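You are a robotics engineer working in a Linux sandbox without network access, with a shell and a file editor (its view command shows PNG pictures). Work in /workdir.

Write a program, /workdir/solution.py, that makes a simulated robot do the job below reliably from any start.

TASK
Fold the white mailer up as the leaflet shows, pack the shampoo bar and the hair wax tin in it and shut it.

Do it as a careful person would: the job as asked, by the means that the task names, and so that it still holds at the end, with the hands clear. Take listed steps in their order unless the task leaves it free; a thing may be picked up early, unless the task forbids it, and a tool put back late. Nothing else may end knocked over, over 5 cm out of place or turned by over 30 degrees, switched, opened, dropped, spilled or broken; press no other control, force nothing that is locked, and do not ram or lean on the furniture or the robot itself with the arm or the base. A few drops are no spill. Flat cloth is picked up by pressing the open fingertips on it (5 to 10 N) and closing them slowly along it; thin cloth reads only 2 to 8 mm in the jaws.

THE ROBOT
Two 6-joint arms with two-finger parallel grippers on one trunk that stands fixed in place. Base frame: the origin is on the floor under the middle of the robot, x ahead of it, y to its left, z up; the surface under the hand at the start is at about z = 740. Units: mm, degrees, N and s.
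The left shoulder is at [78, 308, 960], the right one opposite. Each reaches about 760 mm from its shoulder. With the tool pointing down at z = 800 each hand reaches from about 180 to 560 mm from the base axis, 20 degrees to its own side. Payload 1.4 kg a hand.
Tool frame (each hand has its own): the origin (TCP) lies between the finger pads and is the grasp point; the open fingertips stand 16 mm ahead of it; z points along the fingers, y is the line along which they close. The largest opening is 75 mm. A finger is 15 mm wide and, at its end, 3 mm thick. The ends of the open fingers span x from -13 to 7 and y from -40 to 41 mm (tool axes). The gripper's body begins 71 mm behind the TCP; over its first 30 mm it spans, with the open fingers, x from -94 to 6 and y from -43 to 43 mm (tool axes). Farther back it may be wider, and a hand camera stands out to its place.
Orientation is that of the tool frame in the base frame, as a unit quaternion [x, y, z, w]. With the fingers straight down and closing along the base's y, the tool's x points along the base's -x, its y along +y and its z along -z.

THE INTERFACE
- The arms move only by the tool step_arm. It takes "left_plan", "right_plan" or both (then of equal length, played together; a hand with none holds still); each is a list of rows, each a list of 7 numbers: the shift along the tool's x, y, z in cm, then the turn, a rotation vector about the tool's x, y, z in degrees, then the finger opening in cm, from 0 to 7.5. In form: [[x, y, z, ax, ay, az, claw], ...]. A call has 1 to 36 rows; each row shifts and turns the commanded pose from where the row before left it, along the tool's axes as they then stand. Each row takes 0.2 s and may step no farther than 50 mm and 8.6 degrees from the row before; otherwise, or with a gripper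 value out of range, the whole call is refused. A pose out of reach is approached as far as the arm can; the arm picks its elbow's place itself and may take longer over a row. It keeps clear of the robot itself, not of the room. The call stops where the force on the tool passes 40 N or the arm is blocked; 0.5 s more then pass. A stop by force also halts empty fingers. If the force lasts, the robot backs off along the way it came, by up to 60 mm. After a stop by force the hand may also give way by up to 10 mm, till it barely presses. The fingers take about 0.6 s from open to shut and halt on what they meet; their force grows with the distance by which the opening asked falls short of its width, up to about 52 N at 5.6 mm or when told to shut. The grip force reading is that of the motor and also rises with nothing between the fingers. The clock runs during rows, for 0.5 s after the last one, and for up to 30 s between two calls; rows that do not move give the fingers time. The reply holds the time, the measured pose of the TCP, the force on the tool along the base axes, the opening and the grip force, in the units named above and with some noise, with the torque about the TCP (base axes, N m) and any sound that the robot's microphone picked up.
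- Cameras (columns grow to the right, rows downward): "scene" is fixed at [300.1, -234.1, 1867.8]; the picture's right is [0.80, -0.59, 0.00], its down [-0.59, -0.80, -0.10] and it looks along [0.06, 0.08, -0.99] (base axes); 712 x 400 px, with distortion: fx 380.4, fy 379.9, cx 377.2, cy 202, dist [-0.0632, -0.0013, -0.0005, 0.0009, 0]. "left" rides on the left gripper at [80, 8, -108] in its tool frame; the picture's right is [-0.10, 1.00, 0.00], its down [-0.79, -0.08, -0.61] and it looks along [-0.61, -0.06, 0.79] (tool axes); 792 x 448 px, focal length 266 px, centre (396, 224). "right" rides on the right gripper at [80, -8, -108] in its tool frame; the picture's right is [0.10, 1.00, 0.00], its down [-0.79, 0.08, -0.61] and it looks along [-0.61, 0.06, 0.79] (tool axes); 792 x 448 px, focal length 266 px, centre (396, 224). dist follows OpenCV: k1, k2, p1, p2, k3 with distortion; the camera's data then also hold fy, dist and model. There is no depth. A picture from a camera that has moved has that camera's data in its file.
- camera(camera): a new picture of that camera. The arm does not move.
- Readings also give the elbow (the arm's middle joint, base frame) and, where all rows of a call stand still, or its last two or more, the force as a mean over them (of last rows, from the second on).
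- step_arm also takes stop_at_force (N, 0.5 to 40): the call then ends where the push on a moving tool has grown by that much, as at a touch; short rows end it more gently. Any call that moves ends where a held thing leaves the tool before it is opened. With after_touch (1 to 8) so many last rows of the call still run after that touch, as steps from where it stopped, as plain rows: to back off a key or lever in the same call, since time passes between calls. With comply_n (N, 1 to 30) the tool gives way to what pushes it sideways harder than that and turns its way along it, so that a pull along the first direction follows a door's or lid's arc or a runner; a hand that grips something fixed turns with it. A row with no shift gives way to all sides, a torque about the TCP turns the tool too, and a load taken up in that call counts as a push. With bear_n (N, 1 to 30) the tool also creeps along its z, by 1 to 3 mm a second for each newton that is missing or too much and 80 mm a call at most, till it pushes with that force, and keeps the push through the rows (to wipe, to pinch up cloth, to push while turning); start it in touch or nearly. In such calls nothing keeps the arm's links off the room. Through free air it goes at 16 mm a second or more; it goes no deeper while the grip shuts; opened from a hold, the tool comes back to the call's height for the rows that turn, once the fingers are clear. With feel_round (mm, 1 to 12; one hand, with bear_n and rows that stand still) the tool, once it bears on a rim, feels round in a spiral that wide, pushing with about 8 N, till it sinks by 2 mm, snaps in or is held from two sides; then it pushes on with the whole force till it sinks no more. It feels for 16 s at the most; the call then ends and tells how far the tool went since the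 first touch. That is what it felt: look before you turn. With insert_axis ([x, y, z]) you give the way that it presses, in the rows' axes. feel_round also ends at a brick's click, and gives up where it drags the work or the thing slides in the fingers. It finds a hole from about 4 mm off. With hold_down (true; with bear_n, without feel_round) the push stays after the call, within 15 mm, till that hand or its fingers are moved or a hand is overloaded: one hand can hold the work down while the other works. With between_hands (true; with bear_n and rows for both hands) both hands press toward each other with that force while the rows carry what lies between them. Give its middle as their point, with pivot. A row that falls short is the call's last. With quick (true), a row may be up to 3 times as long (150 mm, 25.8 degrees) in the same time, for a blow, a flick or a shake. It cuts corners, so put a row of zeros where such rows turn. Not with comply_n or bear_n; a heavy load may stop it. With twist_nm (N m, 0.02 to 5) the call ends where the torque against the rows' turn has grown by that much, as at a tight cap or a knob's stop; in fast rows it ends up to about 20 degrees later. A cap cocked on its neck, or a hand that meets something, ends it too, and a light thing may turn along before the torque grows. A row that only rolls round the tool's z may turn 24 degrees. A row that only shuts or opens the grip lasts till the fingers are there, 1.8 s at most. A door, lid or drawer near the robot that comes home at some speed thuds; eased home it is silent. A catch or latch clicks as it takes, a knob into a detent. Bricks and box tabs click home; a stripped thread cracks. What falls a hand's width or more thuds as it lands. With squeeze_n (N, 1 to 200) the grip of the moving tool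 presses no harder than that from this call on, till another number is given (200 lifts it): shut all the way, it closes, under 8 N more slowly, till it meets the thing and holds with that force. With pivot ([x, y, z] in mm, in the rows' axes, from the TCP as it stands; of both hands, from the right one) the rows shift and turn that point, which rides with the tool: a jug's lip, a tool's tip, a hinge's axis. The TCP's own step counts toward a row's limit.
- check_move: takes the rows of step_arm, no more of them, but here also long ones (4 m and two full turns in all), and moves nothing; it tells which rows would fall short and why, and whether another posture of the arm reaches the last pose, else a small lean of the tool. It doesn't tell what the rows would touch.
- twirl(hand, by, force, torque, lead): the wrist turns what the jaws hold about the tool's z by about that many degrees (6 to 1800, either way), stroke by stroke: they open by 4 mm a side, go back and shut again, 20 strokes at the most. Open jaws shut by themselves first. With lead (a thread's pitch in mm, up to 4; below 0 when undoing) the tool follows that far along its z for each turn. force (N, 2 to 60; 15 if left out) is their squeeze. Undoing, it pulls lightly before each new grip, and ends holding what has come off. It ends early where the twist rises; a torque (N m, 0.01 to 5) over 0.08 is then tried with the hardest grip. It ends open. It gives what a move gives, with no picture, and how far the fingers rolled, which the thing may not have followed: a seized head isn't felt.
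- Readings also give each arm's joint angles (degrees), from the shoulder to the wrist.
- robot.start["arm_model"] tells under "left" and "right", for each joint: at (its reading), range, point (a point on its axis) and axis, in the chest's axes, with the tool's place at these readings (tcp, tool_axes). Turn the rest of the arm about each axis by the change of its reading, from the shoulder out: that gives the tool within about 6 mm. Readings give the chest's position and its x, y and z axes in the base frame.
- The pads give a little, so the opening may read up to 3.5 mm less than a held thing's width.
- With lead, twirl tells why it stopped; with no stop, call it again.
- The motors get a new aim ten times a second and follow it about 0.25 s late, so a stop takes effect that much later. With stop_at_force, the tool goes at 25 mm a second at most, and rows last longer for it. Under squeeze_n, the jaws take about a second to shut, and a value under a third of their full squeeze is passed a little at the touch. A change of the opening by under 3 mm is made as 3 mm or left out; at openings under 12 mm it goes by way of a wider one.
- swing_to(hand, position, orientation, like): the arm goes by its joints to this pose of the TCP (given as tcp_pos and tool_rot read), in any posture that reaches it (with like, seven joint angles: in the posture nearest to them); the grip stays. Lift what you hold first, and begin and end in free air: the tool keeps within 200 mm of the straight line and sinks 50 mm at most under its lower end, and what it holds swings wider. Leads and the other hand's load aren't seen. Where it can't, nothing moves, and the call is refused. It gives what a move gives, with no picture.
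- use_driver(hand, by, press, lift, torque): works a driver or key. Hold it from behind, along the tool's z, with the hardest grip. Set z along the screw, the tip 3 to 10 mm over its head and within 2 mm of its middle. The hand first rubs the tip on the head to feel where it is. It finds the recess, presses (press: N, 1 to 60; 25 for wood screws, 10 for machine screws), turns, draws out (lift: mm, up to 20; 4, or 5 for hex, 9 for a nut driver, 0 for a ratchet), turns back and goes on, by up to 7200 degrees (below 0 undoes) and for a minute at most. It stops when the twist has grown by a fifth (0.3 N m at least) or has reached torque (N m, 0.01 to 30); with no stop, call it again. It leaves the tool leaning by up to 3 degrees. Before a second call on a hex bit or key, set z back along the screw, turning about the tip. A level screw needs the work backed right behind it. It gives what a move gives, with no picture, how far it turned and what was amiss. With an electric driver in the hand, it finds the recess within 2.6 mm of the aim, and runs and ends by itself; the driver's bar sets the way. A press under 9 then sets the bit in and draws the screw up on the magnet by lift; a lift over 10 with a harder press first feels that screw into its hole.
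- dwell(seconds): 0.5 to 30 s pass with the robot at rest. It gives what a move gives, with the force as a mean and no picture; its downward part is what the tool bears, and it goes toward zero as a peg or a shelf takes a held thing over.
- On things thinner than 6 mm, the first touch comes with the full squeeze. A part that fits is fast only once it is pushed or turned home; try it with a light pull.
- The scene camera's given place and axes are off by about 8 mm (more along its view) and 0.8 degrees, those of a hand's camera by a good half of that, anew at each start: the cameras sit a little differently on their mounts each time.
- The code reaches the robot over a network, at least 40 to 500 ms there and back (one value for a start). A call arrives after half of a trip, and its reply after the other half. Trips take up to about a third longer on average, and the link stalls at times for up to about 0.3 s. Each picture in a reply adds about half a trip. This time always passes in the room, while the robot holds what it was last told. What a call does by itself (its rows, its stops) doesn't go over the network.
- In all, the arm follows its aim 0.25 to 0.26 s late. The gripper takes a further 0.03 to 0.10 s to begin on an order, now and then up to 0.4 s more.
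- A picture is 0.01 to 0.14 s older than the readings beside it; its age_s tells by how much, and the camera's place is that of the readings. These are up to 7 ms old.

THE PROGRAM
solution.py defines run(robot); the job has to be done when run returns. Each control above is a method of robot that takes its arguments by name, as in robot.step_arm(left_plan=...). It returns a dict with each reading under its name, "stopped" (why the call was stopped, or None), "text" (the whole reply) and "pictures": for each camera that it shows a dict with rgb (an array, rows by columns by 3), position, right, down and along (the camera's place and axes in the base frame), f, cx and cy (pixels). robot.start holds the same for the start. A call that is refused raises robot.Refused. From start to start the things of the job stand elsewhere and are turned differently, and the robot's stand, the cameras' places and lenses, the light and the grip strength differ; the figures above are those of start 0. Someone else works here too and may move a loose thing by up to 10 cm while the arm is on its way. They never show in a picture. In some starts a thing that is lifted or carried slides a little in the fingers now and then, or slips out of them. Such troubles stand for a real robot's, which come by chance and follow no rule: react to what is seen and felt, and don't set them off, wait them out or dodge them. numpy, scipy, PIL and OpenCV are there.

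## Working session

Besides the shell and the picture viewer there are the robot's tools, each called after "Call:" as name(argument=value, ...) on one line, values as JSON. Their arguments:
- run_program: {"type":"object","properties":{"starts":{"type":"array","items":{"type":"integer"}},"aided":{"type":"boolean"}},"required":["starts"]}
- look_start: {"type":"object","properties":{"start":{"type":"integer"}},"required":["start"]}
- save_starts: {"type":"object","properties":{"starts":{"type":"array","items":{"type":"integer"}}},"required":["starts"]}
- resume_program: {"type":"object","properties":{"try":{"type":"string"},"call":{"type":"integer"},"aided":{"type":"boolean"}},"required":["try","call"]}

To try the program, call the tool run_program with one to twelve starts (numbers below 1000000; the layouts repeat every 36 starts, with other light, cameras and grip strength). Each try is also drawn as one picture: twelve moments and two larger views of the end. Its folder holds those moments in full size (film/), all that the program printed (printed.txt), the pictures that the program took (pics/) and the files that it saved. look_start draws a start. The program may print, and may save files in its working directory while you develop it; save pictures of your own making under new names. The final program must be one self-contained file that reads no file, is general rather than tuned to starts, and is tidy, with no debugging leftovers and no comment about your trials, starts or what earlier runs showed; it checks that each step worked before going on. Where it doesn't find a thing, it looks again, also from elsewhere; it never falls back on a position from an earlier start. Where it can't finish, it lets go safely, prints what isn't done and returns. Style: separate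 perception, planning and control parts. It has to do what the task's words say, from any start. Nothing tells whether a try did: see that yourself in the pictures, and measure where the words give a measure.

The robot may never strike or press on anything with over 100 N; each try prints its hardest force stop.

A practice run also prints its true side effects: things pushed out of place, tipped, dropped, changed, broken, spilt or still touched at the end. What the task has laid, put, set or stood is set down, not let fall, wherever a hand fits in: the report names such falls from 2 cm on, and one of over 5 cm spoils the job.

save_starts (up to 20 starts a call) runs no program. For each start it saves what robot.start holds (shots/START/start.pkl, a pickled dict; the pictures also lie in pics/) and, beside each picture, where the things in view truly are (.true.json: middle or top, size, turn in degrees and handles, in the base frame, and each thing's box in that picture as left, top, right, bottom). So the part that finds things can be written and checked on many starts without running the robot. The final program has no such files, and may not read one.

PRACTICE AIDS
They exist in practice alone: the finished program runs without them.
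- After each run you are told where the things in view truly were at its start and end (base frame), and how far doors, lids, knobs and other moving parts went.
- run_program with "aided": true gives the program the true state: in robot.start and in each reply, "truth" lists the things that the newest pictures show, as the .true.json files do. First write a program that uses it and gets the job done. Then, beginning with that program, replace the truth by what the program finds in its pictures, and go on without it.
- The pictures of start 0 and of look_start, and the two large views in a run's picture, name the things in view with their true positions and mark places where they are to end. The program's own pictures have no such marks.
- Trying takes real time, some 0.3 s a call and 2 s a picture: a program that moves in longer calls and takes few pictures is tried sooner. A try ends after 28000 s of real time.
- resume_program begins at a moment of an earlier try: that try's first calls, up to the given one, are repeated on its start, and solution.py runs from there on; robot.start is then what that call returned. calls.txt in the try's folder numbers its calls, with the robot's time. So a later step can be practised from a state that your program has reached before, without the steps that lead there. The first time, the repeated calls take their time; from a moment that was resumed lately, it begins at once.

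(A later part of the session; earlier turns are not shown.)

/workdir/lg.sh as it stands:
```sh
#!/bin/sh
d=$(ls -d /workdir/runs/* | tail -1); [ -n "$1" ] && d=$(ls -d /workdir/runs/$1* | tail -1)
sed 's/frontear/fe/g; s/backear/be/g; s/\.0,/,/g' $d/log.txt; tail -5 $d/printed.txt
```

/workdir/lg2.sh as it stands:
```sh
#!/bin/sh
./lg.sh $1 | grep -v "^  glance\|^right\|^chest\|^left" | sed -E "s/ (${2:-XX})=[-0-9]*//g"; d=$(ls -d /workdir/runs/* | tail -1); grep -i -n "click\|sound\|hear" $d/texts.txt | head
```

```bash
cd /workdir && cat dev/b_percept.py
```

```text
# ---------------------------------------------------------------- perception

class View:
    """One picture, with its lens and the arms' readings at that time."""

    def __init__(self, name, picture, readings):
        self.name, self.readings = name, readings
        self.nominal = hom(frame(picture['along'], picture['right']), picture['position'])
        self.f = np.array([picture['f'], picture.get('fy', picture['f'])], float)
        self.c = np.array([picture['cx'], picture['cy']], float) - 0.5
        self.dist = picture.get('dist')
        self.rgb = cv2.GaussianBlur(np.asarray(picture['rgb'], np.float32), (0, 0), 0.7)
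        self.blue = np.ascontiguousarray(self.rgb[..., 2])

    def pixels(self, Y):
        """Pixels of points that are given in the camera's frame."""
        xy = Y[..., :2] / np.maximum(Y[..., 2:], 1.0)
        if self.dist is not None:
            k1, k2, p1, p2, k3 = self.dist
            x, y = xy[..., 0], xy[..., 1]
            r2 = np.minimum(x * x + y * y, 2.5)
            s = 1 + r2 * (k1 + r2 * (k2 + r2 * k3))
            xy = np.stack([x * s + 2 * p1 * x * y + p2 * (r2 + 2 * x * x),
                           y * s + p1 * (r2 + 2 * y * y) + 2 * p2 * x * y], -1)
        return xy * self.f + self.c

    def within(self, uv, margin=3):
        h, w = self.blue.shape
        u, v = uv[..., 0], uv[..., 1]
        return (u > margin) & (u < w - 1 - margin) & (v > margin) & (v < h - 1 - margin)

    @staticmethod
    def sample(image, uv):
        grid = np.clip(uv, -1e4, 1e4).astype(np.float32).reshape(-1, uv.shape[-2], 2)
        values = cv2.remap(image, grid[..., 0], grid[..., 1], cv2.INTER_LINEAR, borderMode=cv2.BORDER_REPLICATE)
        return values.reshape(uv.shape[:-1] + image.shape[2:])


def find_fingertip(view, uv, up):
    """Pixel of the end of a dark finger that points along 'up' and is expected at uv, or None."""
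    side = np.array([-up[1], up[0]])
    a, b = np.arange(-40, 28, 0.25), np.arange(-30, 30.1, 0.25)
    grey = view.sample(view.rgb.max(2), uv + a[:, None, None] * up + b[None, :, None] * side)
    dark = np.percentile(grey[a < -26], 8)
    if np.percentile(grey[a > 14], 10) < 1.6 * dark + 10:
        return None
    labels = cv2.connectedComponents((grey < (dark + np.percentile(grey[a > 0], 35)) / 2).astype(np.uint8))[1]
    root = labels[np.searchsorted(a, -30)]
    if not root.any():
        return None
    finger = labels == np.bincount(root[root > 0]).argmax()
    width = finger.sum(1) * 0.25
    end = np.nonzero(width > 1.5)[0].max()
    if a[end] > 24 or end < 40 or width[end - 16] > 14:
        return None
    last = finger[end - 10:end - 2]
    return uv + a[end] * up + (last * b).sum() / last.sum() * side


def edge_samples(step=5.0):
    """Points along the panels' borders: place, outward direction, panel, and the panel across a crease or -1."""
    rows = []
    for name, (parent, _, _, outline) in PANELS.items():
        corners = np.array(outline, float)
        joined = [m for m in NAMES if m == parent or PANELS[m][0] == name]
        for a, b in zip(corners, np.roll(corners, -1, 0)):
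            d = unit(b - a)
            out = np.array([d[1], -d[0]])
            n = max(1, round(np.linalg.norm(b - a) / step))
            for u in (np.arange(n) + 0.5) / n:
                p = a + u * (b - a)
                across = [NAMES.index(m) for m in joined if inside(PANELS[m][3], p + 0.5 * out)]
                rows.append([*p, 0, *out, 0, NAMES.index(name), across[0] if across else -1])
    rows = np.array(rows)
    return rows[:, :3], rows[:, 3:6], rows[:, 6].astype(int), rows[:, 7].astype(int)


EDGE_AT, EDGE_OUT, EDGE_PANEL, EDGE_ACROSS = edge_samples()
MOVES_WITH = np.array([[m in carried_by(f) for f in FOLDS] for m in NAMES])


def first_panel(poses, eye, points, skip):
    """For rays from the eye through the points: where each first meets a panel (1 at the point), else inf."""
    nearest = np.full(len(points), np.inf)
    for i, name in enumerate(NAMES):
        back = inv(poses[i])
        e, d = apply(back, eye), (points - eye) @ back[:3, :3].T
        t = (np.copysign(CARD / 2, e[2]) - e[2]) / np.where(np.abs(d[:, 2]) < 1e-9, 1e-9, d[:, 2])
        hit = (t > 0) & (skip != i) & inside(PANELS[name][3], e[:2] + t[:, None] * d[:, :2])
        nearest = np.where(hit, np.minimum(nearest, t), nearest)
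    return nearest


class Outline:
    """The mailer's edges as a camera should see them."""

    def __init__(self, view, camera, box, angles, hidden):
        local = panel_poses(angles)
        self.poses = poses = np.array([box @ local[n] for n in NAMES])
        eye = camera[:3, 3]
        R, t = poses[EDGE_PANEL, :3, :3], poses[EDGE_PANEL, :3, 3]
        height = ((eye - poses[:, :3, 3]) * poses[:, :3, 2]).sum(1)
        face = np.sign(height)
        normal = R[:, :, 2] * face[EDGE_PANEL, None]
        X = np.einsum('nij,nj->ni', R, EDGE_AT) + t + normal * CARD / 2
        out = np.einsum('nij,nj->ni', R, EDGE_OUT)
        ray = X - eye
        distance = np.linalg.norm(ray, axis=1)
        ray /= distance[:, None]
        to_camera = inv(camera)
        Y = apply(to_camera, X)
        uv = view.pixels(Y)
        tangent = view.pixels(apply(to_camera, X + 0.5 * np.cross(normal, out))) - uv
        n = tangent[:, ::-1] * [1, -1] / (np.linalg.norm(tangent, axis=1, keepdims=True) + 1e-9)
        spread = ((view.pixels(apply(to_camera, X + 0.5 * out)) - uv) * n).sum(1) * 2
        n *= np.sign(spread)[:, None]
        cut = EDGE_ACROSS < 0
        keep = (Y[:, 2] > 25) & view.within(uv) & (np.abs(spread) > 0.12) & ((normal * ray).sum(1) < -0.15)
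        keep &= cut | (face[EDGE_ACROSS] != face[EDGE_PANEL])
        keep &= view.sample(hidden, uv) > distance
        k = np.nonzero(keep)[0]
        own = EDGE_PANEL[k]
        lean = (3.0 / np.abs(spread[k]))[:, None] * out[k]
        free = first_panel(poses, eye, X[k] - np.minimum(1, 3 / np.linalg.norm(lean, axis=1))[:, None] * lean, own)
        beyond = first_panel(poses, eye, X[k] + 1.5 * lean, own)
        seen = free > 1 - 2.0 / distance[k]
        core = cut[k] & (-(out[k] * ray[k]).sum(1) * CARD * view.f[0] / distance[k] > 1.2)
        clear = np.isinf(beyond)
        level = np.abs(beyond - 1) * distance[k] < 2.0
        use = seen & (clear | ((beyond > 1) & ~level))
        k = k[use]
        self.index, self.panel = k, EDGE_PANEL[k]
        self.X, self.Y, self.uv, self.n = X[k], Y[k], uv[k], n[k]
        self.falls = (clear | core)[use]

    def evidence(self, view, reach):
        """Offsets across the edges (px) and how much each looks like the border of white card."""
        s = np.arange(-reach - 3, reach + 3.1, 0.5)
        line = view.sample(view.blue, self.uv[:, None] + s[None, :, None] * self.n[:, None])
        drop = (line[:, 4:-8] - line[:, 8:-4]) / (line[:, 4:-8] + 10)
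        white = np.percentile(view.blue, 97)
        card = np.clip((np.minimum(line[:, 1:-11], line[:, 3:-9]) / white - 0.3) / 0.2, 0, 1)
        return s[6:-6], card * np.where(self.falls[:, None], drop, np.abs(drop))

    def match(self, view, reach):
        """For each edge point: the offset of the edge in the picture (px), and whether there is one."""
        s, strength = self.evidence(view, reach)
        peak = np.zeros(strength.shape, bool)
        peak[:, 1:-1] = (strength[:, 1:-1] >= strength[:, :-2]) & (strength[:, 1:-1] > strength[:, 2:])
        peak &= strength > np.where(self.falls, 0.06, 0.035)[:, None]
        score = peak * np.minimum(strength, 0.2) * np.exp(-0.5 * (s / (0.7 * reach)) ** 2)
        i, k = np.arange(len(score)), np.clip(score.argmax(1), 1, len(s) - 2)
        a, b, c = strength[i, k - 1], strength[i, k], strength[i, k + 1]
        return s[k] + 0.5 * np.clip(0.5 * (a - c) / np.minimum(a - 2 * b + c, -1e-6), -1, 1), score[i, k] > 0


class Belief:
    """Joint estimate of the arms' and cameras' errors, the mailer's pose and its crease angles."""
    ARM = np.r_[np.radians([0.5, 0.5, 0.7, 2.5, 2.0, 3.0] + [0.4] * 6 + [0.7] * 4), 8, 8, 3,
                np.radians([0.45] * 3), 3, 3, 6]
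    SCENE = np.r_[np.radians([0.8] * 3), 8, 8, 16]
    JITTER = np.r_[np.radians([0.15] * 3), 0.6, 0.6, 0.6]
    PART = {'left': slice(0, 25), 'right': slice(25, 50), 'scene': slice(50, 56)}
    BOX, ANGLES = slice(56, 62), slice(62, 62 + len(FOLDS))
    TIP_CORNER = np.array([6.0, 0.8, 15.0])

    def __init__(self, chains):
        self.chains = chains
        box = np.r_[500, 500, 0.5, 0.001, 0.001, 3]
        self.P = np.diag(np.r_[self.ARM, self.ARM, self.SCENE, box, [0.1] * len(FOLDS)] ** 2)
        self.x = np.zeros(len(self.P))
        self.x[self.BOX][2] = TABLE + CARD / 2

    def tool(self, hand, pose, q, x=None):
        """Where a hand truly is when it reads this pose and these joint angles."""
        e, chain = (self.x if x is None else x)[self.PART[hand]], self.chains[hand]
        T, points, axes = chain.links(q)
        dq = e[:6] + e[6:12] * (q - np.radians([0, 45, 90, 45, 90, 0]))
        dq[1:5] += e[12:16] * np.cross(axes, T[:3, 3] - points)[1:5, 2] / 300
        return hom(t=e[16:19]) @ chain.forward(q + dq) @ inv(T) @ pose

    def reading_for(self, hand, goal, q):
        """The pose that a hand has to read to be truly at the goal, its joint angles, and the shortfall."""
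        pose = goal
        for _ in range(3):
            q, short = self.chains[hand].solve(pose, q)
            pose = inv(self.tool(hand, np.eye(4), q)) @ goal
        q, short = self.chains[hand].solve(pose, q)
        return pose, q, short

    def mount(self, name, x):
        e = x[self.PART[name]][-6:]
        return hom(rotv(e[:3]), e[3:])

    def camera(self, view, x=None):
        x = self.x if x is None else x
        if view.name == 'scene':
            return view.nominal @ self.mount('scene', x)
        reading = view.readings[view.name]
        return self.tool(view.name, reading.pose, reading.q, x) @ camera_mount(view.name) @ self.mount(view.name, x)

    def box(self, x=None):
        b = (self.x if x is None else x)[self.BOX]
        return hom(rotv([b[3], b[4], 0]) @ rotv([0, 0, b[5]]), b[:3])

    def angles(self, x=None):
        return dict(zip(FOLDS, (self.x if x is None else x)[self.ANGLES]))

    def reset(self, i, value, sigma):
        self.P[i, :] = self.P[:, i] = 0
        self.x[i], self.P[i, i] = value, sigma ** 2

    def place_box(self, x, y, yaw, sigma, sigma_yaw):
        i = self.BOX.start
        self.reset(i, x, sigma)
        self.reset(i + 1, y, sigma)
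        self.reset(i + 5, np.radians(yaw), np.radians(sigma_yaw))

    def loosen_box(self, sigma, sigma_yaw):
        i = self.BOX.start + np.array([0, 1, 5])
        self.P[i, i] += np.array([sigma, sigma, np.radians(sigma_yaw)]) ** 2

    def expect(self, sigma, **angles):
        for name, value in angles.items():
            self.reset(self.ANGLES.start + FOLDS.index(name), value, sigma)

    def correct(self, J, residual, sigma):
        gain = self.P @ J.T @ np.linalg.inv(J @ self.P @ J.T + sigma ** 2 * np.eye(len(J)))
        self.x = self.x + gain @ residual
        self.P = self.P - gain @ J @ self.P
        self.P = (self.P + self.P.T) / 2

    def derivative(self, function, part):
        """Numeric derivative of a function of the state, for one part of the state."""
        at = function(self.x)
        J = np.zeros((len(at), len(self.x)))
        for i in range(part.start, part.stop):
            x = self.x.copy()
            x[i] += 1e-4
            J[:, i] = (function(x) - at) / 1e-4
        return at, J

    def see_fingertips(self, view):
        """Ties a hand's camera to its open fingertips; tells whether both were found."""
        hand = view.name
        tips = np.array([(self.TIP_CORNER + [0, view.readings[hand].opening / 2, 0]) * [1, s, 1] for s in (-1, 1)])

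        def project(x, points=tips):
            return view.pixels(apply(inv(camera_mount(hand) @ self.mount(hand, x)), points)).ravel()

        ends, roots = project(self.x).reshape(2, 2), project(self.x, tips - [0, 0, 16]).reshape(2, 2)
        found = [find_fingertip(view, e, unit(e - r)) for e, r in zip(ends, roots)]
        if found[0] is None or found[1] is None:
            return False
        at, J = self.derivative(project, self.PART[hand])
        residual = np.concatenate(found) - at
        if residual @ np.linalg.solve(J @ self.P @ J.T + np.eye(4), residual) > 25:
            return False
        self.correct(J, residual, 0.5)
        return True

    def robot_depth(self, view, camera):
        """For each pixel the distance of the nearest piece of a hand or forearm, with some room round it."""
        depth = np.full(view.blue.shape, 1e6, np.float32)
        pieces = []
        for hand, reading in view.readings.items():
            T = inv(camera) @ self.tool(hand, reading.pose, reading.q)
            hulls = hand_hulls(hand, reading.opening)
            pieces += [apply(T, h) for h in (hulls[:-2] if hand == view.name else hulls)]
            if hand != view.name:
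                joints = apply(inv(camera), self.chains[hand].links(reading.q)[1])
                ball = 45 * np.array([[1, 0, 0], [0, 1, 0], [0.7, 0.7, 0], [0.7, -0.7, 0]])
                ball = np.vstack([ball, -ball])
                pieces += [np.vstack([a + ball, b + ball]) for a, b in zip(joints[1:], joints[2:])]
        for Y in sorted(pieces, key=lambda p: -np.linalg.norm(p, axis=1).min()):
            if (Y[:, 2] > 15).sum() > 2:
                hull = cv2.convexHull(np.clip(view.pixels(Y[Y[:, 2] > 15]), -5e3, 5e3).astype(np.int32))
                cv2.fillConvexPoly(depth, hull, float(np.linalg.norm(Y, axis=1).min()))
        return cv2.erode(depth, np.ones((9, 9), np.uint8))

    def edge_jacobians(self, view, camera, edges, x):
        """How the edge points move across their edges with the camera's pose and with the mailer's state."""
        Y = edges.Y
        g = np.stack([((view.pixels(Y + 0.1 * d) - edges.uv) * edges.n).sum(1) * 10 for d in np.eye(3)], 1)
        by_camera = -np.hstack([np.cross(Y, g), g])
        g = g @ camera[:3, :3].T
        by_state = np.zeros((len(Y), len(x)))
        by_state[:, self.BOX] = np.hstack([g, np.cross(edges.X - x[self.BOX][:3], g)])
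        for j, name in enumerate(FOLDS):
            _, point, out, _ = PANELS[name]
            T = edges.poses[j + 1]
            swing = np.cross(T[:3, :3] @ [out[1], -out[0], 0], edges.X - apply(T, [*point, 0]))
            by_state[:, self.ANGLES.start + j] = np.radians((swing * g).sum(1)) * MOVES_WITH[edges.panel, j]
        return by_camera, by_state

    def see_mailer(self, view, reaches=(10, 6, 4, 3, 3), least=0.55):
        """Fits the mailer's edges in a picture; returns the share of them that were found, by panel and in all."""
        n = len(self.x)
        base = self.camera(view)

        def shift(x):
            D = inv(base) @ self.camera(view, x)
            return np.r_[logr(D[:3, :3]), D[:3, 3]]

        link = self.derivative(shift, self.PART[view.name])[1]
        prior = np.zeros((n + 6, n + 6))
        prior[:n, :n] = np.linalg.inv(self.P)
        prior[n:, n:] = np.diag(self.JITTER ** -2.0)
        start = np.r_[self.x, np.zeros(6)]
        z = start.copy()
        for reach in reaches:
            camera = self.camera(view, z[:n]) @ hom(rotv(z[n:n + 3]), z[n + 3:])
            edges = Outline(view, camera, self.box(z[:n]), self.angles(z[:n]), self.robot_depth(view, camera))
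            if len(edges.index) < 12:
                return {'all': 0.0}
            offset, found = edges.match(view, reach)
            by_camera, by_state = self.edge_jacobians(view, camera, edges, z[:n])
            J = np.hstack([by_state + by_camera @ link, by_camera])
            step = np.zeros(n + 6)
            for i in range(6):
                scale = max(0.7, reach / (2.0 + i))
                w = found / (1 + ((offset - J @ step) / scale) ** 2) ** (1 if i < 2 else 2) / max(1, reach / 4) ** 2
                information = prior + (J * w[:, None]).T @ J
                step = np.linalg.solve(information, (J * w[:, None]).T @ offset - prior @ (z - start))
            z += step
        good = found & (np.abs(offset - J @ step) < 1.5)
        shares = {NAMES[i]: good[edges.panel == i].mean() for i in set(edges.panel) if (edges.panel == i).sum() > 3}
        shares['all'] = good.mean() if good.sum() > 20 else 0.0
        if shares['all'] >= least:
            self.x, self.P = z[:n], np.linalg.inv(information)[:n, :n]
            self.P = (self.P + self.P.T) / 2
        return shares
```

```bash
cd /workdir && cat dev/y_dev.py dev/z_dev.py dev/dbg.py dev/head.py dev/tail.py dev/e9.py dev/mo.py; cat dev/srch.py; cat tmp/d3.py
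```

```text
# ================================================================ DEV HARNESS
import pickle, os, time, glob
LOGF = open('log.txt', 'w') if '/runs/' in os.getcwd() else None
def log(*a):
    print(*a, file=LOGF, flush=True)
def say(*a):
    log(*a); print(*a)
np.set_printoptions(suppress=True, precision=1, linewidth=200)
DATA = []
class Spy:
    def __init__(s, robot, n=0):
        s._r = robot; s.n = n; s.start = robot.start; s.Refused = robot.Refused; s.truth = robot.start.get('truth', []); s.t = 0; s.last = robot.start
        s.txt = open('texts.txt', 'w')
    def __getattr__(s, name):
        f = getattr(s._r, name)
        def g(**kw):
            r = f(**kw); s.n += 1
            print(s.n, name, {k: (len(v) if k.endswith('plan') else v) for k, v in kw.items()}, '\n', r['text'], file=s.txt, flush=True)
            if r.get('truth'): s.truth = r['truth']
            if 't' in r: s.t = r['t']; s.last = r
            s.reply = r
            return r
        return g
SHORT = {'front wall':'front','back wall':'back','lid':'lid','tuck flap':'tuck'}
for w, c in (('right','R'),('left','L')):
    SHORT.update({w+' outer wall':'outer'+c, w+' wall top':'top'+c, w+' inner wall':'inner'+c, w+' back ear':'backear'+c, w+' front ear':'frontear'+c, w+' lid wing':'wing'+c})
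def truth_of(spy):
    ang = {}; box = None
    for t in spy.truth:
        n = t['name'].replace('white mailer', '').strip()
        if n == '': box = (*t['centre'], t['yaw'], t['tilt'])
        elif n in SHORT: ang[SHORT[n]] = t['now']
    return box, ang
def tr(rig):
    box, ang = truth_of(rig.robot)
    return 'T%s ' % (list(box) if box else '') + ' '.join('%s=%.0f' % kv for kv in ang.items() if abs(kv[1]) > 0.6)
def be(rig):
    B = rig.belief; b = B.x[B.BOX]
    return 'B[%.1f %.1f %.1f yaw %.1f tilt %.1f] ' % (*b[:3], wrap(np.degrees(b[5])), np.degrees(np.hypot(b[3], b[4]))) + ' '.join('%s=%.0f' % kv for kv in B.angles().items() if abs(kv[1]) > 0.6)
def keep(rig, obj=None):
    spy = rig.robot; rig.robot = None
    pickle.dump((rig, obj), open('ck_%d.pkl' % spy.n, 'wb')); rig.robot = spy
    log('checkpoint', spy.n)
def restore(robot, run, call):
    rig, obj = pickle.load(open(glob.glob('/workdir/runs/%s*/ck_%d.pkl' % (run, call))[0], 'rb'))
    rig.robot = Spy(robot, call)
    for c in rig.chains.values(): c.limits[2, 0] = Chain.STRETCHED
    return rig, obj
def stash(rig, view):
    """Keeps what is needed to fit this picture again offline."""
    v = dict(view.__dict__); v.pop('blue'); v['rgb'] = np.clip(v['rgb'], 0, 255).astype('uint8')
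    pickle.dump((v, rig.belief, truth_of(rig.robot)), open('v_%03d.pkl' % rig.robot.n, 'wb'))
def snap(rig, cam, fit=False, **kw):
    v = rig.look(cam); stash(rig, v); sh = None
    if fit:
        sh = rig.belief.see_mailer(v, **kw); log('  fit', rig.robot.n, cam, 'share %.2f' % sh['all'], be(rig))
    cv2.imwrite('o_%03d.jpg' % rig.robot.n, draw(rig.belief, v))
    return v
def Mf(rig):
    """mailer frame with z=0 on the table"""
    b = rig.belief.x[rig.belief.BOX]
    return hom(rotv([0, 0, b[5]]), [b[0], b[1], TABLE])
def at_tip(R, p, tip):
    return hom(R, np.asarray(p, float) - R @ np.asarray(tip, float))
def show(rig, h, tip=TIP, tag=''):
    M = inv(Mf(rig)); r = rig.readings[h]
    DATA.append(dict(h=h, tag=tag, qa=rig.arms[h].q.copy(), way=rig.arms[h].way.copy(), cmd=rig.arms[h].command.copy(), q=r.q, pose=r.pose, F=r.force, T=rig.robot.last[h + '_wrist_torque'], tip=tip))
    pickle.dump((DATA, rig.chains), open('d.pkl', 'wb'))
    log('%d t=%.0f %s %s tip' % (rig.robot.n, rig.robot.t, tag, h[0]), apply(M @ rig.tool(h), tip), 'aim', apply(M @ rig.aim(h).pose, tip), 'F', M[:3, :3] @ r.force, 'w%.1f' % r.opening, tr(rig))
def calibrate(rig):
    m = truth_of(rig.robot)[0]
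    B = rig.belief; B.place_box(m[0], m[1], m[3], 1, 0.5)
    C = apply(Mf(rig), [0, 30, 0])
    rig.play({h: [Aim(hom(frame([0, 0, -1], [-1, 0, 0]), [300, s * 330, 950]), 75)] for h, s in zip(HANDS, (1, -1))}, step=40, swing=7, free=True)
    for h, s in zip(HANDS, (1, -1)):
        for i, (dx, dy, z, zx, zy, a) in enumerate([(-60, 60, 900, 0, 0, 0), (-30, 60, 850, 0.2, -0.5, 50), (-60, 130, 800, 0.2, -0.6, 90), (-90, 0, 810, 0.6, 0, -10), (-60, 30, 810, 0.1, -0.1, 40)]):
            R = frame([zx, zy * s, -1], [-np.cos(np.radians(a)), s * np.sin(np.radians(a)), 0])
            rig.move(h, Aim(hom(R, [C[0] + dx, C[1] + s * dy, z]), 75), step=40, swing=7, free=True)
            v = rig.look(h); stash(rig, v)
            ft = B.see_fingertips(v) if i < 3 else None
            sh = B.see_mailer(v, reaches=(30, 25, 20, 15, 10, 6, 4, 3, 3) if i < 3 else (15, 10, 6, 4, 3, 3))
            log('cal', h, i, ft, 'share %.2f' % sh['all'], be(rig))
            cv2.imwrite('o_%03d.jpg' % rig.robot.n, draw(B, v))
        rig.move(h, Aim(hom(frame([0, 0, -1], [-1, 0, 0]), [300, s * 330, 900]), 75), step=40, swing=7, free=True)
    snap(rig, 'scene', True, reaches=(12, 10, 6, 4, 3, 2))
    for h in HANDS: log(h, np.degrees(B.x[B.PART[h]][:6]), B.x[B.PART[h]][16:19], B.x[B.PART[h]][22:])

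from scipy.spatial import ConvexHull, cKDTree
def hull_points(H, step=2.5):
    c = ConvexHull(H); P = []
    for t in H[c.simplices]:
        n = int(max(np.linalg.norm(t - np.roll(t, 1, 0), axis=1)) / step) + 1
        i, j = np.mgrid[:n + 1, :n + 1]; k = i + j <= n
        P.append(t[0] + np.outer(i[k] / n, t[1] - t[0]) + np.outer(j[k] / n, t[2] - t[0]))
    P = np.vstack(P); return P[np.unique(np.round(P / (step * 0.7)), axis=0, return_index=True)[1]], c.equations
_HC = {}
def hand_model(h, w):
    k = (h, round(w))
    if k not in _HC:
        parts = [hull_points(H) for H in hand_hulls(h, w)]
        P = np.vstack([p for p, _ in parts]); _HC[k] = (P, np.concatenate([[i] * len(p) for i, (p, _) in enumerate(parts)]), cKDTree(P), [e for _, e in parts])
    return _HC[k]
PARTS = ['f%d' % i for i in range(5)] * 2 + ['body', 'wrist', 'stalk', 'cam']
def hand_dist(h, T, w, X):
    P, part, tree, EQ = hand_model(h, w)
    Y = apply(inv(T), X); d, j = tree.query(Y)
    near = np.nonzero(d < 25)[0]
    if len(near):
        ins = np.min([(Y[near] @ E[:, :3].T + E[:, 3]).max(1) for E in EQ], 0)
        d[near] = np.where(ins < 0, ins, d[near])
    i = d.argmin()
    return d[i], PARTS[part[j[i]]], i
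def hands_gap(TL, wl, TR, wr):
    P, part = hand_model('right', wr)[:2]
    d, a, i = hand_dist('left', TL, wl, apply(TR, P[::5]))
    return '%.0f %s-%s' % (d, a, PARTS[part[::5][i]])
_G = {n: (lambda g: g[inside(PANELS[n][3], g)])(np.mgrid[-214:215:2.5, -113:267:2.5].reshape(2, -1).T) for n in NAMES}
_G = {n: np.vstack([np.c_[g, np.zeros(len(g))], EDGE_AT[EDGE_PANEL == i]]) for i, (n, g) in enumerate(_G.items())}
def box_gaps(h, T, w, angles, limit=12):
    """T in the mailer frame with z=0 on the table"""
    out = []; PP = panel_poses(angles)
    for n in NAMES:
        d, a, i = hand_dist(h, T, w, apply(PP[n], _G[n]) + [0, 0, 1.5])
        if d - 1.5 < limit: out.append('%s:%s %.0f' % (n, a, d - 1.5))
    P, part = hand_model(h, w)[:2]; z = apply(T, P)[:, 2]; k = part >= 10
    if z[k].min() < 25: out.append('table:%s %.0f' % (PARTS[part[k][z[k].argmin()]], z[k].min()))
    return ' | '.join(out)
def margins(rig, h, aims):
    q = rig.arms[h].q; last = rig.aim(h); worst = (999, 0, 0)
    for k, a in enumerate(aims):
        for u in (0.25, 0.5, 0.75, 1):
            b = last.toward(a, u)
            pose, q, short = rig.belief.reading_for(h, b.pose, q)
            c = rig.chains[h]; qc = q + c.jacobian(q).T @ b.load / Arm.STIFFNESS
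            m = np.degrees(np.minimum(qc - c.limits[:, 0], c.limits[:, 1] - qc))
            worst = min(worst, (m.min() - short, int(m.argmin()) + 1, k))
        last = a
    return worst
_play = Rig.play
def checked_play(rig, paths, *a, **k):
    for h, aims in paths.items():
        w = margins(rig, h, aims)
        if w[0] < 5: log('  !! margin %s %.0f joint %d aim %d' % (h, *w))
    ok = _play(rig, paths, *a, **k)
    if not ok: log('  !! STOP', rig.robot.n, rig.robot.last['stopped'], [l for l in rig.robot.last['text'].split('\n') if 'short' in l])
    if not ok and STRICT[0] and 'held thing' not in str(rig.robot.last['stopped']): raise SystemExit
    return ok
STRICT = [True]
Rig.play = checked_play
def gaps(rig, angles=None, tag='', limit=8):
    M = inv(Mf(rig)); A = dict(rig.belief.angles()); A.update(truth_of(rig.robot)[1]); A.update(angles or {})
    T = {h: M @ rig.tool(h) for h in HANDS}; w = {h: rig.readings[h].opening for h in HANDS}
    log('   gaps', tag, 'hands', hands_gap(T['left'], w['left'], T['right'], w['right']), *['%s[%s]' % (h[0], box_gaps(h, T[h], w[h], A, limit)) for h in HANDS])
def sync(rig, sigma=1.0):
    rig.belief.expect(sigma, **truth_of(rig.robot)[1])

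def _see_angle(self, panel, expected):
    rig = self.rig
    rig.belief.expect(8, **{panel: expected})
    for cam in ('left', 'right', 'scene')[:CAMS[0]]:
        v = rig.look(cam); stash(rig, v)
    sync(rig); true_place(rig); a = truth_of(rig.robot)[1].get(panel, expected)
    log('  see', rig.robot.n, panel, '%.1f' % a, tr(rig))
    return a
CAMS = [3]
Job.see_angle = _see_angle
Job.checkpoint = lambda self: keep(self.rig)
def true_place(rig, s=1.0):
    m = truth_of(rig.robot)[0]
    if m: rig.belief.place_box(m[0], m[1], m[3], s, s / 2)
def _glance(self, *cams, loose=(1, 0.5), **k):
    for c in cams:
        v = self.rig.look(c); stash(self.rig, v)
        true_place(self.rig); sync(self.rig)
        cv2.imwrite('o_%03d.jpg' % self.rig.robot.n, draw(self.belief, v))
    log('  glance', self.rig.robot.n, tr(self.rig))
Job.glance = _glance
def draw(B,view,s=1,hands=True,pts=False,flip=True):
    img=cv2.resize(np.clip(view.rgb[:,:,::-1],0,255).astype('uint8'),None,fx=s,fy=s,interpolation=cv2.INTER_CUBIC)
    Tc=B.camera(view)
    def line(a,b,col):
        if a[2]>20 and b[2]>20:
            u=np.clip((view.pixels(np.array([a,b]))+0.5)*s-0.5,-9000,9000)
            cv2.line(img,tuple((u[0]*16).astype(int).tolist()),tuple((u[1]*16).astype(int).tolist()),col,1,cv2.LINE_AA,4)
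    if pts:
        e=Outline(view,Tc,B.box(),B.angles(),B.robot_depth(view,Tc))
        if len(e.uv):
          off,fd=e.match(view,3)
          for u,f,o,g in zip(e.uv,e.falls,off,fd):
            cv2.circle(img,tuple((((u+0.5)*s-0.5)*16).astype(int).tolist()),20,((0,200,0) if f else (255,120,0)) if g and abs(o)<1.5 else (0,0,255),-1,cv2.LINE_AA,4)
    else:
      PP=panel_poses(B.angles())
      for n in NAMES:
        T=inv(Tc)@B.box()@PP[n]; P=np.array([[x,y,0] for x,y in PANELS[n][3]],float)
        P[:,2]=1.5*np.sign(inv(T)[2,3]); Y=apply(T,P)
        for a,b in zip(Y,np.roll(Y,-1,0)): line(a,b,(0,0,255))
    if hands:
      for h,r in view.readings.items():
        T=inv(Tc)@B.tool(h,r.pose,r.q)
        for H in hand_hulls(h,r.opening)[:None if h!=view.name else 11]:
            Y=apply(T,H)
            if (Y[:,2]>15).all():
                hull=cv2.convexHull((((view.pixels(Y)+0.5)*s-0.5)*16).astype(np.int32)); cv2.polylines(img,[hull],True,(0,255,255),1,cv2.LINE_AA,4)
    return img[::-1,::-1].copy() if flip and view.name!='scene' else img
def tile(ims,f='tmp/a.png',cols=2,w=1584):
    ims=[cv2.resize(i,(ims[0].shape[1],ims[0].shape[0])) for i in ims]
    while len(ims)%cols: ims.append(np.zeros_like(ims[0]))
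    im=np.vstack([np.hstack(ims[i:i+cols]) for i in range(0,len(ims),cols)])
    s=min(1,w/im.shape[1]); cv2.imwrite(f,cv2.resize(im,None,fx=s,fy=s,interpolation=cv2.INTER_AREA))
__name__ = 'prog'
import sys as _s, types as _t
_m = _t.ModuleType('prog'); _m.__dict__.update(globals()); _s.modules['prog'] = _m
def run(robot):
    rig, _ = restore(robot, '066', 273)
    job = self = Job(rig); sync(rig); true_place(rig)
    self.close_up()
    self.park(*HANDS); self.glance('left', 'right', 'scene'); self.checkpoint()
import sys,glob,cv2,numpy as np,os
run=sorted(glob.glob('/workdir/runs/%s*'%(sys.argv[1] if '_' in sys.argv[1] else '%03d_'%int(sys.argv[1]))))[0]
sel=sys.argv[2:]; cols=2; raw=False
if sel and sel[0]=='raw': raw=True; sel=sel[1:]
if sel and sel[0].startswith('c'): cols=int(sel[0][1:]); sel=sel[1:]
fs=sorted(glob.glob(run+'/o_*.jpg')); num=lambda f:int(os.path.basename(f)[2:-4].split('_')[0])
if sel and ':' in sel[0]:
    a,b=sel[0].split(':'); fs=[f for f in fs if int(a or 0)<=num(f)<=int(b or 9999)]
elif sel: fs=[f for s in sel for f in fs if num(f)==int(s)]
ims=[]
for f in fs:
    i=cv2.imread(f)
    if raw:
        import pickle; sys.path.insert(0,'/workdir')
        g=glob.glob(run+'/pics/%03d_*.png'%num(f))
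        if g:
            i=cv2.imread(g[0]); i=i if 'scene' in g[0] else i[::-1,::-1].copy()
    i=cv2.resize(i,(792,448)); cv2.putText(i,str(num(f)),(5,25),0,0.8,(0,0,255),2); ims.append(i)
while len(ims)%cols: ims.append(np.zeros_like(ims[0]))
im=np.vstack([np.hstack(ims[i:i+cols]) for i in range(0,len(ims),cols)])
s=min(1,1584/im.shape[1]); im=cv2.resize(im,None,fx=s,fy=s,interpolation=cv2.INTER_AREA)
cv2.imwrite('/workdir/tmp/a.png',im); print([num(f) for f in fs])
"""Fast clearance and joint margin of poses, for choosing orientations."""
import sys, pickle, itertools; sys.path.insert(0, '/workdir/tmp/dry')
import solution as S
from solution import *
START = pickle.load(open('/workdir/shots/26/start.pkl', 'rb'))
CH = {h: Chain(START, h) for h in HANDS}
_P = {n: (lambda g: g[inside(PANELS[n][3], g)])(np.mgrid[-214:215:7., -113:267:7.].reshape(2, -1).T) for n in NAMES}
_P = {n: np.vstack([np.c_[g, np.zeros(len(g))], EDGE_AT[EDGE_PANEL == i]]) for i, (n, g) in enumerate(_P.items())}
LAB = np.concatenate([[i] * len(_P[n]) for i, n in enumerate(NAMES)])
def cloud(angles):
    PP = panel_poses(angles); return np.vstack([apply(PP[n], _P[n]) for n in NAMES]) + [0, 0, 1.5]
_E = {}
def planes(h, w):
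    k = (h, round(w / 2))
    if k not in _E:
        H = hand_hulls(h, w)
        _E[k] = ([np.unique(np.round(ConvexHull(p).equations, 4), axis=0) for p in H], np.vstack([hull_points(p, 9)[0] for p in H]), np.vstack(H[10:]))
    return _E[k]
def dist(h, T, w, P):
    Yp = apply(inv(T), P); D = np.array([(Yp @ E[:, :3].T + E[:, 3]).max(1) for E in planes(h, w)[0]])
    return D.min(0), D.argmin(0)
def seg(P, a, b):
    d = b - a; u = np.clip((P - a) @ d / (d @ d), 0, 1)
    return np.linalg.norm(P - a - u[:, None] * d, axis=1)
def ik(h, T, q=None):
    c = CH[h]; best = None
    for q0 in ([q] if q is not None else []) + [rest_posture(c, T)]:
        q1, short = c.solve(T, q0, 60)
        m = np.degrees(np.minimum(q1 - c.limits[:, 0], c.limits[:, 1] - q1))
        if best is None or m.min() - short > best[1]: best = (q1, m.min() - short, int(m.argmin()) + 1)
        if short < 1: break
    return best
def judge(h, aim, P, M, q=None, touch=None, tip=TIP, near=22, other=None):
    """Returns {what: gap}, q. touch: panels that the finger's end may touch."""
    T, w = aim.pose, aim.opening; out = {}
    q, m, j = ik(h, M @ T, q); out['j%d' % j] = m - 5
    if m < -5: return out, q
    t = apply(T, tip); r = np.linalg.norm(P - t, axis=1); k = r < 260
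    own = np.isin(LAB, [NAMES.index(n) for n in touch or []])
    k &= ~(own & (r < near))
    d, part = dist(h, T, w, P[k]); d = d - 1.5 + 7 * own[k] * (part < 10)
    i = d.argmin(); out['%s-%s' % (PARTS[part[i]], NAMES[LAB[k][i]])] = d[i]
    rods = [(apply(inv(M), a), apply(inv(M), b), r) for a, b, r in CH[h].rods(q)]
    out['rod-box'] = min((seg(P, a, b) - r).min() for a, b, r in rods)
    C = apply(T, planes(h, w)[1]); far = np.linalg.norm(C - t, axis=1) > 45
    out['table'] = min(C[far, 2].min(), min(min(a[2], b[2]) - r for a, b, r in rods))
    B = apply(M, C); bm = lambda B: np.linalg.norm(np.maximum(0, np.c_[B[:, 0] - 175, 795 - B[:, 2], B[:, 2] - 925]), axis=1).min()
    out['beam'] = min([bm(B)] + [bm(apply(M, a + np.linspace(0, 1, 8)[:, None] * (b - a))) - r for a, b, r in rods]) - 5
    if other:
        oh, oa, orods = other
        out['hands'] = dist(oh, oa.pose, oa.opening, C)[0].min() - 8
        OC = apply(oa.pose, planes(oh, oa.opening)[1])
        out['rods'] = min([(seg(C, a, b) - r).min() for a, b, r in orods] + [(seg(OC, a, b) - r).min() for a, b, r in rods] + [(seg(a + np.linspace(0, 1, 8)[:, None] * (b - a), c, d) - r - r2).min() for a, b, r in rods for c, d, r2 in orods]) - 8
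    return out, q
def fixed(h, aim, M):
    q = ik(h, M @ aim.pose)[0]
    return h, aim, [(apply(inv(M), a), apply(inv(M), b), r) for a, b, r in CH[h].rods(q)]
def az(a): return np.array([np.cos(np.radians(a)), np.sin(np.radians(a)), 0])
def orient(shank, lean, roll):
    """shank: azimuth to which the body leans; roll 0 = camera down, 180 = camera up."""
    return hand_axes(-az(shank), lean, az(shank)) @ turn(UP, roll)
def worst(outs):
    return min(((v, k, i) for i, o in enumerate(outs) for k, v in o.items()))
exec(open('/workdir/dev/dry.py').read())
A=dict(front=90,back=90,lid=5)
for t in 'LR': A.update({'outer'+t:90,'top'+t:90,'inner'+t:90,'backear'+t:90,'frontear'+t:90})
job = make(414,0,-90,**A)
job.rig.robot.last={'text':''}
job.close_up()
```

```bash
cd /workdir && cat dev/dry.py; ls runs/070*; ./lg2.sh 070 "feL|feR|beL|beR|outerL|outerR|topL|topR|innerL|innerR" | tail -40
```

```text
"""Kinematic dry run: prints the smallest joint margin and gaps for every play."""
import sys, pickle; sys.path.insert(0, '/workdir/tmp/dry')
import solution as S
from solution import *
def seg(P, a, b):
    d = b - a; u = np.clip((P - a) @ d / (d @ d), 0, 1)
    return np.linalg.norm(P - a - u[:, None] * d, axis=1)
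def rod_points(rods): return [(a + np.linspace(0, 1, 12)[:, None] * (b - a), r) for a, b, r in rods]
_G2 = {n: np.vstack([g[::5], EDGE_AT[EDGE_PANEL == NAMES.index(n)]]) for n, g in S._G.items()}
def all_gaps(rig, T, q, w, M, angles, hands):
    out = {}
    PP = panel_poses(angles); pts = {n: apply(M, apply(PP[n], _G2[n]) + [0, 0, 1.5]) for n in NAMES}
    rods = {h: rig.chains[h].rods(q[h]) for h in HANDS}
    cloud = {h: apply(T[h], hand_model(h, w[h])[0][::6]) for h in HANDS}
    for h in hands:
        c = h[0] + ':'
        for n, P in pts.items():
            if np.linalg.norm(P - apply(T[h], [-20, 0, -80]), axis=1).min() < 150:
                d, a, i = hand_dist(h, T[h], w[h], P); out[c + a + '-' + n] = d - 1.5
            out[c + 'rod-' + n] = min((seg(P, a, b) - r).min() for a, b, r in rods[h]) - 1.5
        part = hand_model(h, w[h])[1][::6]
        out[c + 'body-table'] = cloud[h][part >= 10, 2].min() - TABLE
        box = lambda P: np.linalg.norm(np.maximum(0, np.c_[P[:, 0] - 175, 795 - P[:, 2], P[:, 2] - 925]), axis=1).min()
        out[c + 'beam'] = min([box(cloud[h])] + [box(P) - r for P, r in rod_points(rods[h])]) - 5
    if np.linalg.norm(T['left'][:3, 3] - T['right'][:3, 3]) < 420:
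        d, a, i = hand_dist('left', T['left'], w['left'], cloud['right']); out['HANDS ' + a + '-' + PARTS[hand_model('right', w['right'])[1][::6][i]]] = d - 10
        out['RODS'] = min([(seg(cloud[o], a, b) - r).min() for h, o in (HANDS, HANDS[::-1]) for a, b, r in rods[h]] + [(seg(P, a, b) - r - r2).min() for a, b, r in rods['left'] for P, r2 in rod_points(rods['right'])]) - 10
    return out
_aim = Stroke.aim
def aim2(self, angle, moment=0.0):
    a = _aim(self, angle, moment); a.state = self.state(angle); return a
Stroke.aim = aim2
_within = Aim.within
def within2(self, T):
    a = _within(self, T)
    if hasattr(self, 'state'): a.state = self.state
    return a
Aim.within = within2
HOLD = ['r']
class Fake:
    n = 0; t = 0
    def __init__(s, start): s.start = start; s.truth = []
    def dwell(s, **k): pass
class DryRig(Rig):
    limit = 6; quiet = False
    def tool(self, h):
        return self.arms[h].aim.pose if self.arms[h].aim else Rig.tool(self, h)
    def wait(self, s): pass
    def place(self, hand, *aims, within=1.0, **o): return self.move(hand, *aims, **o)
    def play(self, paths, step=20, swing=6, **o):
        import inspect
        names = [f.function for f in inspect.stack()[1:7] if f.function not in ('move', 'place', 'play')]
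        line = [f.lineno for f in inspect.stack()[1:7] if f.function not in ('move', 'place', 'play')][0]
        M = Mf(self); worst = {}; mar = (999,)
        for k, goals in enumerate(zip(*paths.values())):
            begin = {h: self.arms[h].aim for h in paths}
            n = max(1, int(max(max(apart(begin[h].pose, g.pose)[0] / 20, apart(begin[h].pose, g.pose)[1] / 10) for h, g in zip(paths, goals))))
            for i in range(n):
                st = self.belief.angles()
                for h, g in zip(paths, goals):
                    a = begin[h].toward(g, (i + 1) / n); c = self.chains[h]
                    q, short = c.solve(a.pose, self.arms[h].q); self.arms[h].q = q; self.arms[h].aim = a
                    qc = q + c.jacobian(q).T @ a.load / Arm.STIFFNESS
                    m = np.degrees(np.minimum(qc - c.limits[:, 0], c.limits[:, 1] - qc)); mar = min(mar, (m.min() - short, h[0], int(m.argmin()) + 1, k))
                    if hasattr(g, 'state'):
                        s0 = getattr(begin[h], 'state', g.state)
                        st.update({p: s0.get(p, v) + (v - s0.get(p, v)) * (i + 1) / n for p, v in g.state.items()})
                        if i == n - 1: a.state = g.state
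                if not self.quiet:
                    G = all_gaps(self, {h: self.arms[h].aim.pose for h in HANDS}, {h: self.arms[h].q for h in HANDS}, {h: self.arms[h].aim.opening for h in HANDS}, M, st, HANDS if any(hasattr(g, 'state') for g in goals) else paths)
                    for key, d in G.items():
                        if d < self.limit and d < worst.get(key, (99,))[0]: worst[key] = (d, k)
        self.worst_margin = min(getattr(self, 'worst_margin', (999,)), (*mar, names[0] + ':%d' % line))
        if not self.quiet:
            txt = ' '.join('%s %.0f@%d' % (key, *v) for key, v in sorted(worst.items(), key=lambda kv: kv[1]) if not ('f0' in key and v[0] > -3.5) and not (key[2:4] in ('f1','f2','f4') and key[0] == HOLD[0] and key.endswith(('earR', 'front'))))
            if txt or mar[0] < 15: print('%-22s' % ('/'.join(names[:2][::-1]) + ':%d' % line), 'margin %.0f %s j%d@%d |' % mar, txt)
        return True
def make(x, y, yaw, start=26, **angles):
    rig = DryRig(Fake(pickle.load(open('/workdir/shots/%d/start.pkl' % start, 'rb'))))
    rig.belief.place_box(x, y, yaw, 1, 1); rig.belief.expect(1, **angles)
    job = Job(rig); rig.quiet = True; job.park(*HANDS); rig.quiet = False
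    return job
S.show = lambda *a, **k: None
S.log = lambda *a, **k: None
def see(self, panel, expected):
    self.belief.expect(1, **{panel: expected}); return expected
Job.see_angle = see; Job.checkpoint = lambda self: None
Job.glance = lambda self, *a, **k: None
calls.txt
ck_288.pkl
ck_312.pkl
ck_341.pkl
ck_354.pkl
ck_368.pkl
d.pkl
film
film.png
log.txt
o_277.jpg
o_317.jpg
o_366.jpg
o_367.jpg
o_368.jpg
pics
printed.txt
solution.py
texts.txt
v_277.pkl
v_286.pkl
v_287.pkl
v_288.pkl
v_297.pkl
v_298.pkl
v_299.pkl
v_308.pkl
v_309.pkl
v_310.pkl
v_317.pkl
v_327.pkl
v_328.pkl
v_329.pkl
v_337.pkl
v_338.pkl
v_339.pkl
v_366.pkl
v_367.pkl
v_368.pkl
276 t=557 front l tip [-40.7 -53.   28.6] aim [-36.5 -51.5  33. ] F [ 0.4 -0.3 20.8] w2.7 T[417, -2, 742, -91, 0] front=90 back=90 lid=5 wingL=1
280 t=565 pinched r tip [ 35.9  42.2 173.8] aim [ 36.   43.  175.6] F [-0.1 -3.  -0.3] w2.3 T[417, -2, 742, -91, 0] front=90 tuck=-1 wingR=-1 lid=6 back=90 wingL=1
281 t=569 creased r tip [ 37.5  92.  155.2] aim [ 36.   91.9 149.9] F [ 2.3 -6.1  0.7] w2.3 T[417, -2, 741, -91, 0] front=90 tuck=103 wingR=-1 lid=-23 back=85
  see 288 tuck 58.7 T[417, -2, 742, -91, 0] front=90 wingR=-1 tuck=59 back=89 lid=-8
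checkpoint 288
291 t=590 pinched r tip [ 93.7  62.1 113.5] aim [ 94.   60.8 114.3] F [0.8 6.6 0.7] w2.3 T[417, -2, 741, -91, 0] front=90 lid=-8 back=90
292 t=594 creased r tip [ 85.3  41.7 116.6] aim [ 84.7  42.6 117.1] F [-0.1  3.9  0.3] w2.3 T[417, -2, 742, -91, 0] wingR=55 front=90 lid=-8
  see 299 wingR 26.8 T[418, -2, 742, -91, 0] front=90 wingR=27 back=90 lid=-8 wingL=1
303 t=610 wing55 r tip [ 95.6  21.1 111.4] aim [ 97.5  22.9 109.3] F [ 2.7  6.8 -3.6] w0.0 T[418, -2, 742, -91, 1] wingR=55 front=90 back=91 lid=-2
304 t=613 reached 149 M 100 r tip [ 41.4  40.6 110.3] aim [ 39.4  39.1 111.9] F [ 3.5 -4.4  3.7] w0.0 T[418, -2, 741, -91, 0] wingR=149 front=90 lid=-13 tuck=59
  see 310 wingR 88.5 T[418, -2, 742, -90, 0] front=90 wingR=88 back=89 lid=-8
checkpoint 312
316 t=644 front r tip [ 40.1 -59.5  27.5] aim [ 36.5 -51.5  33. ] F [-2.5  3.2 19. ] w2.7 T[418, -3, 742, -91, 0] front=90 back=89 wingR=88 wingL=1
321 t=651 pinched l tip [-93.6  58.6 113.8] aim [-94.   59.5 114.5] F [ 0.3 -1.   0.6] w2.3 T[418, -3, 742, -91, 0] wingL=1 front=90 lid=-8 back=89
322 t=656 creased l tip [-85.4  41.7 116.5] aim [-84.7  42.3 117.1] F [-0.9  2.6 -0.6] w2.3 T[418, -3, 741, -91, 0] wingL=53 front=90 lid=-8 tuck=59
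  see 329 wingL 25.9 T[418, -3, 742, -91, 0] front=90 wingL=26 back=89 wingR=88 lid=-8 tuck=59
332 t=670 wing55 l tip [-97.5  21.2 109.9] aim [-97.5  23.  109.3] F [-1.9  4.2  1.8] w0.0 T[418, -3, 742, -91, 0] wingL=52 front=90 wingR=88 back=91
333 t=673 reached 151 M 100 l tip [-41.8  42.  109.6] aim [-39.4  39.2 111.9] F [-2.5 -4.9  5.5] w0.0 T[418, -3, 741, -91, 0] wingL=152 front=90 lid=-13 tuck=59
  see 339 wingL 89.9 T[418, -3, 742, -91, 0] front=90 wingL=90 back=89 wingR=88
checkpoint 341
343 t=700 pressed r tip [ 81.6 -14.3  59.6] aim [80.5 -5.  64. ] F [-0.2 -1.5 19.5] w0.0 T[418, -3, 741, -91, 0] wingR=88 wingL=90 front=90 back=89 lid=-8
345 t=706 folding l tip [ -7.6  42.6 184.9] aim [ -8.   40.6 185.1] F [0.7 8.4 2.4] w74.9 T[418, -3, 742, -91, 0] tuck=59 wingR=88 lid=-7 front=90 wingL=90 back=89
346 t=708 folding l tip [ -7.2  27.3 177.9] aim [ -8.   26.6 178.3] F [0.9 4.9 1.6] w74.9 T[418, -3, 741, -91, 0] tuck=63 wingR=88 wingL=90 front=90 back=90
347 t=709 folding l tip [ -8.8  18.6 165.4] aim [ -8.   15.9 166.4] F [-1.1 -5.4  1.5] w74.9 T[418, -3, 741, -91, 0] wingR=88 tuck=68 lid=9 wingL=90 front=90 back=91
348 t=710 folding l tip [ -7.7  24.6 156.5] aim [ -8.  16. 157.] F [-1.1 -3.   5.6] w74.9 T[418, -3, 741, -91, 0] wingR=88 tuck=61 lid=16 wingL=90 front=90 back=91
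349 t=712 folding l tip [ -6.7  24.  156.4] aim [ -8.   18.7 147.3] F [1.5 5.1 5.8] w39.9 T[418, -3, 741, -91, 0] wingR=88 tuck=60 lid=17 wingL=90 front=90 back=91
350 t=714 lowering l tip [-10.2   7.2 132.4] aim [ -8.   -4.3 134. ] F [2.  9.6 2.7] w34.6 T[418, -3, 741, -91, 0] wingR=88 lid=32 tuck=60 wingL=90 front=90 back=91
351 t=715 lowering l tip [-10.7  -7.7 117.8] aim [ -8.  -20.  118.2] F [1.1 4.8 4. ] w40.7 T[417, -3, 741, -90, 0] wingR=89 lid=46 tuck=60 wingL=90 front=90 back=91
352 t=716 lowering l tip [-10.5 -19.  103.1] aim [ -8.  -29.9 101.9] F [0.8 4.4 2.1] w40.7 T[417, -3, 741, -90, 0] wingR=89 lid=60 tuck=60 wingL=90 back=91 front=90
353 t=718 lowering l tip [-10.5 -24.7  87.8] aim [ -8.  -36.3  83.9] F [1.2 3.6 0.3] w40.7 T[417, -3, 741, -90, 0] wingR=89 lid=72 tuck=60 wingL=90 front=90
354 t=719 lowering l tip [-10.7 -28.1  72.1] aim [ -8.  -38.8  66.6] F [-0.6  2.4  2.8] w40.7 T[417, -3, 741, -90, 0] wingR=89 lid=84 tuck=59 front=90 wingL=90
checkpoint 354
355 t=721 pressing l tip [ -8.9 -12.5  80.3] aim [-8.  -6.1 87.5] F [-0.7 -2.3  2.1] w46.0 T[417, -3, 741, -90, 0] wingR=89 lid=84 tuck=56 front=90 wingL=90
356 t=722 pressing l tip [-10.4 -11.1  77.9] aim [-8.  -7.3 84.4] F [-1.1 -3.8  1.2] w61.9 T[417, -3, 741, -90, 0] wingR=89 tuck=58 lid=76 front=90 wingL=90
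357 t=723 pressing l tip [-9.8 -9.2 69.2] aim [ -8.  -10.2  73.7] F [-0.5 -1.1  1.6] w71.8 T[417, -3, 741, -90, 0] wingR=89 tuck=58 lid=84 front=90 wingL=90
358 t=724 pressing l tip [-9.1 -9.8 66.9] aim [ -8.  -11.2  63.8] F [-1.2  1.6  8.5] w71.8 T[417, -3, 741, -90, 0] wingR=89 tuck=50 lid=86 front=90 wingL=90
359 t=726 pressing l tip [-6.9 -4.5 64.5] aim [ -8.  -11.2  63.8] F [-1.4 -1.5  8. ] w71.8 T[417, -3, 741, -90, 0] wingR=89 lid=86 tuck=50 front=90 wingL=90
checkpoint 368
```

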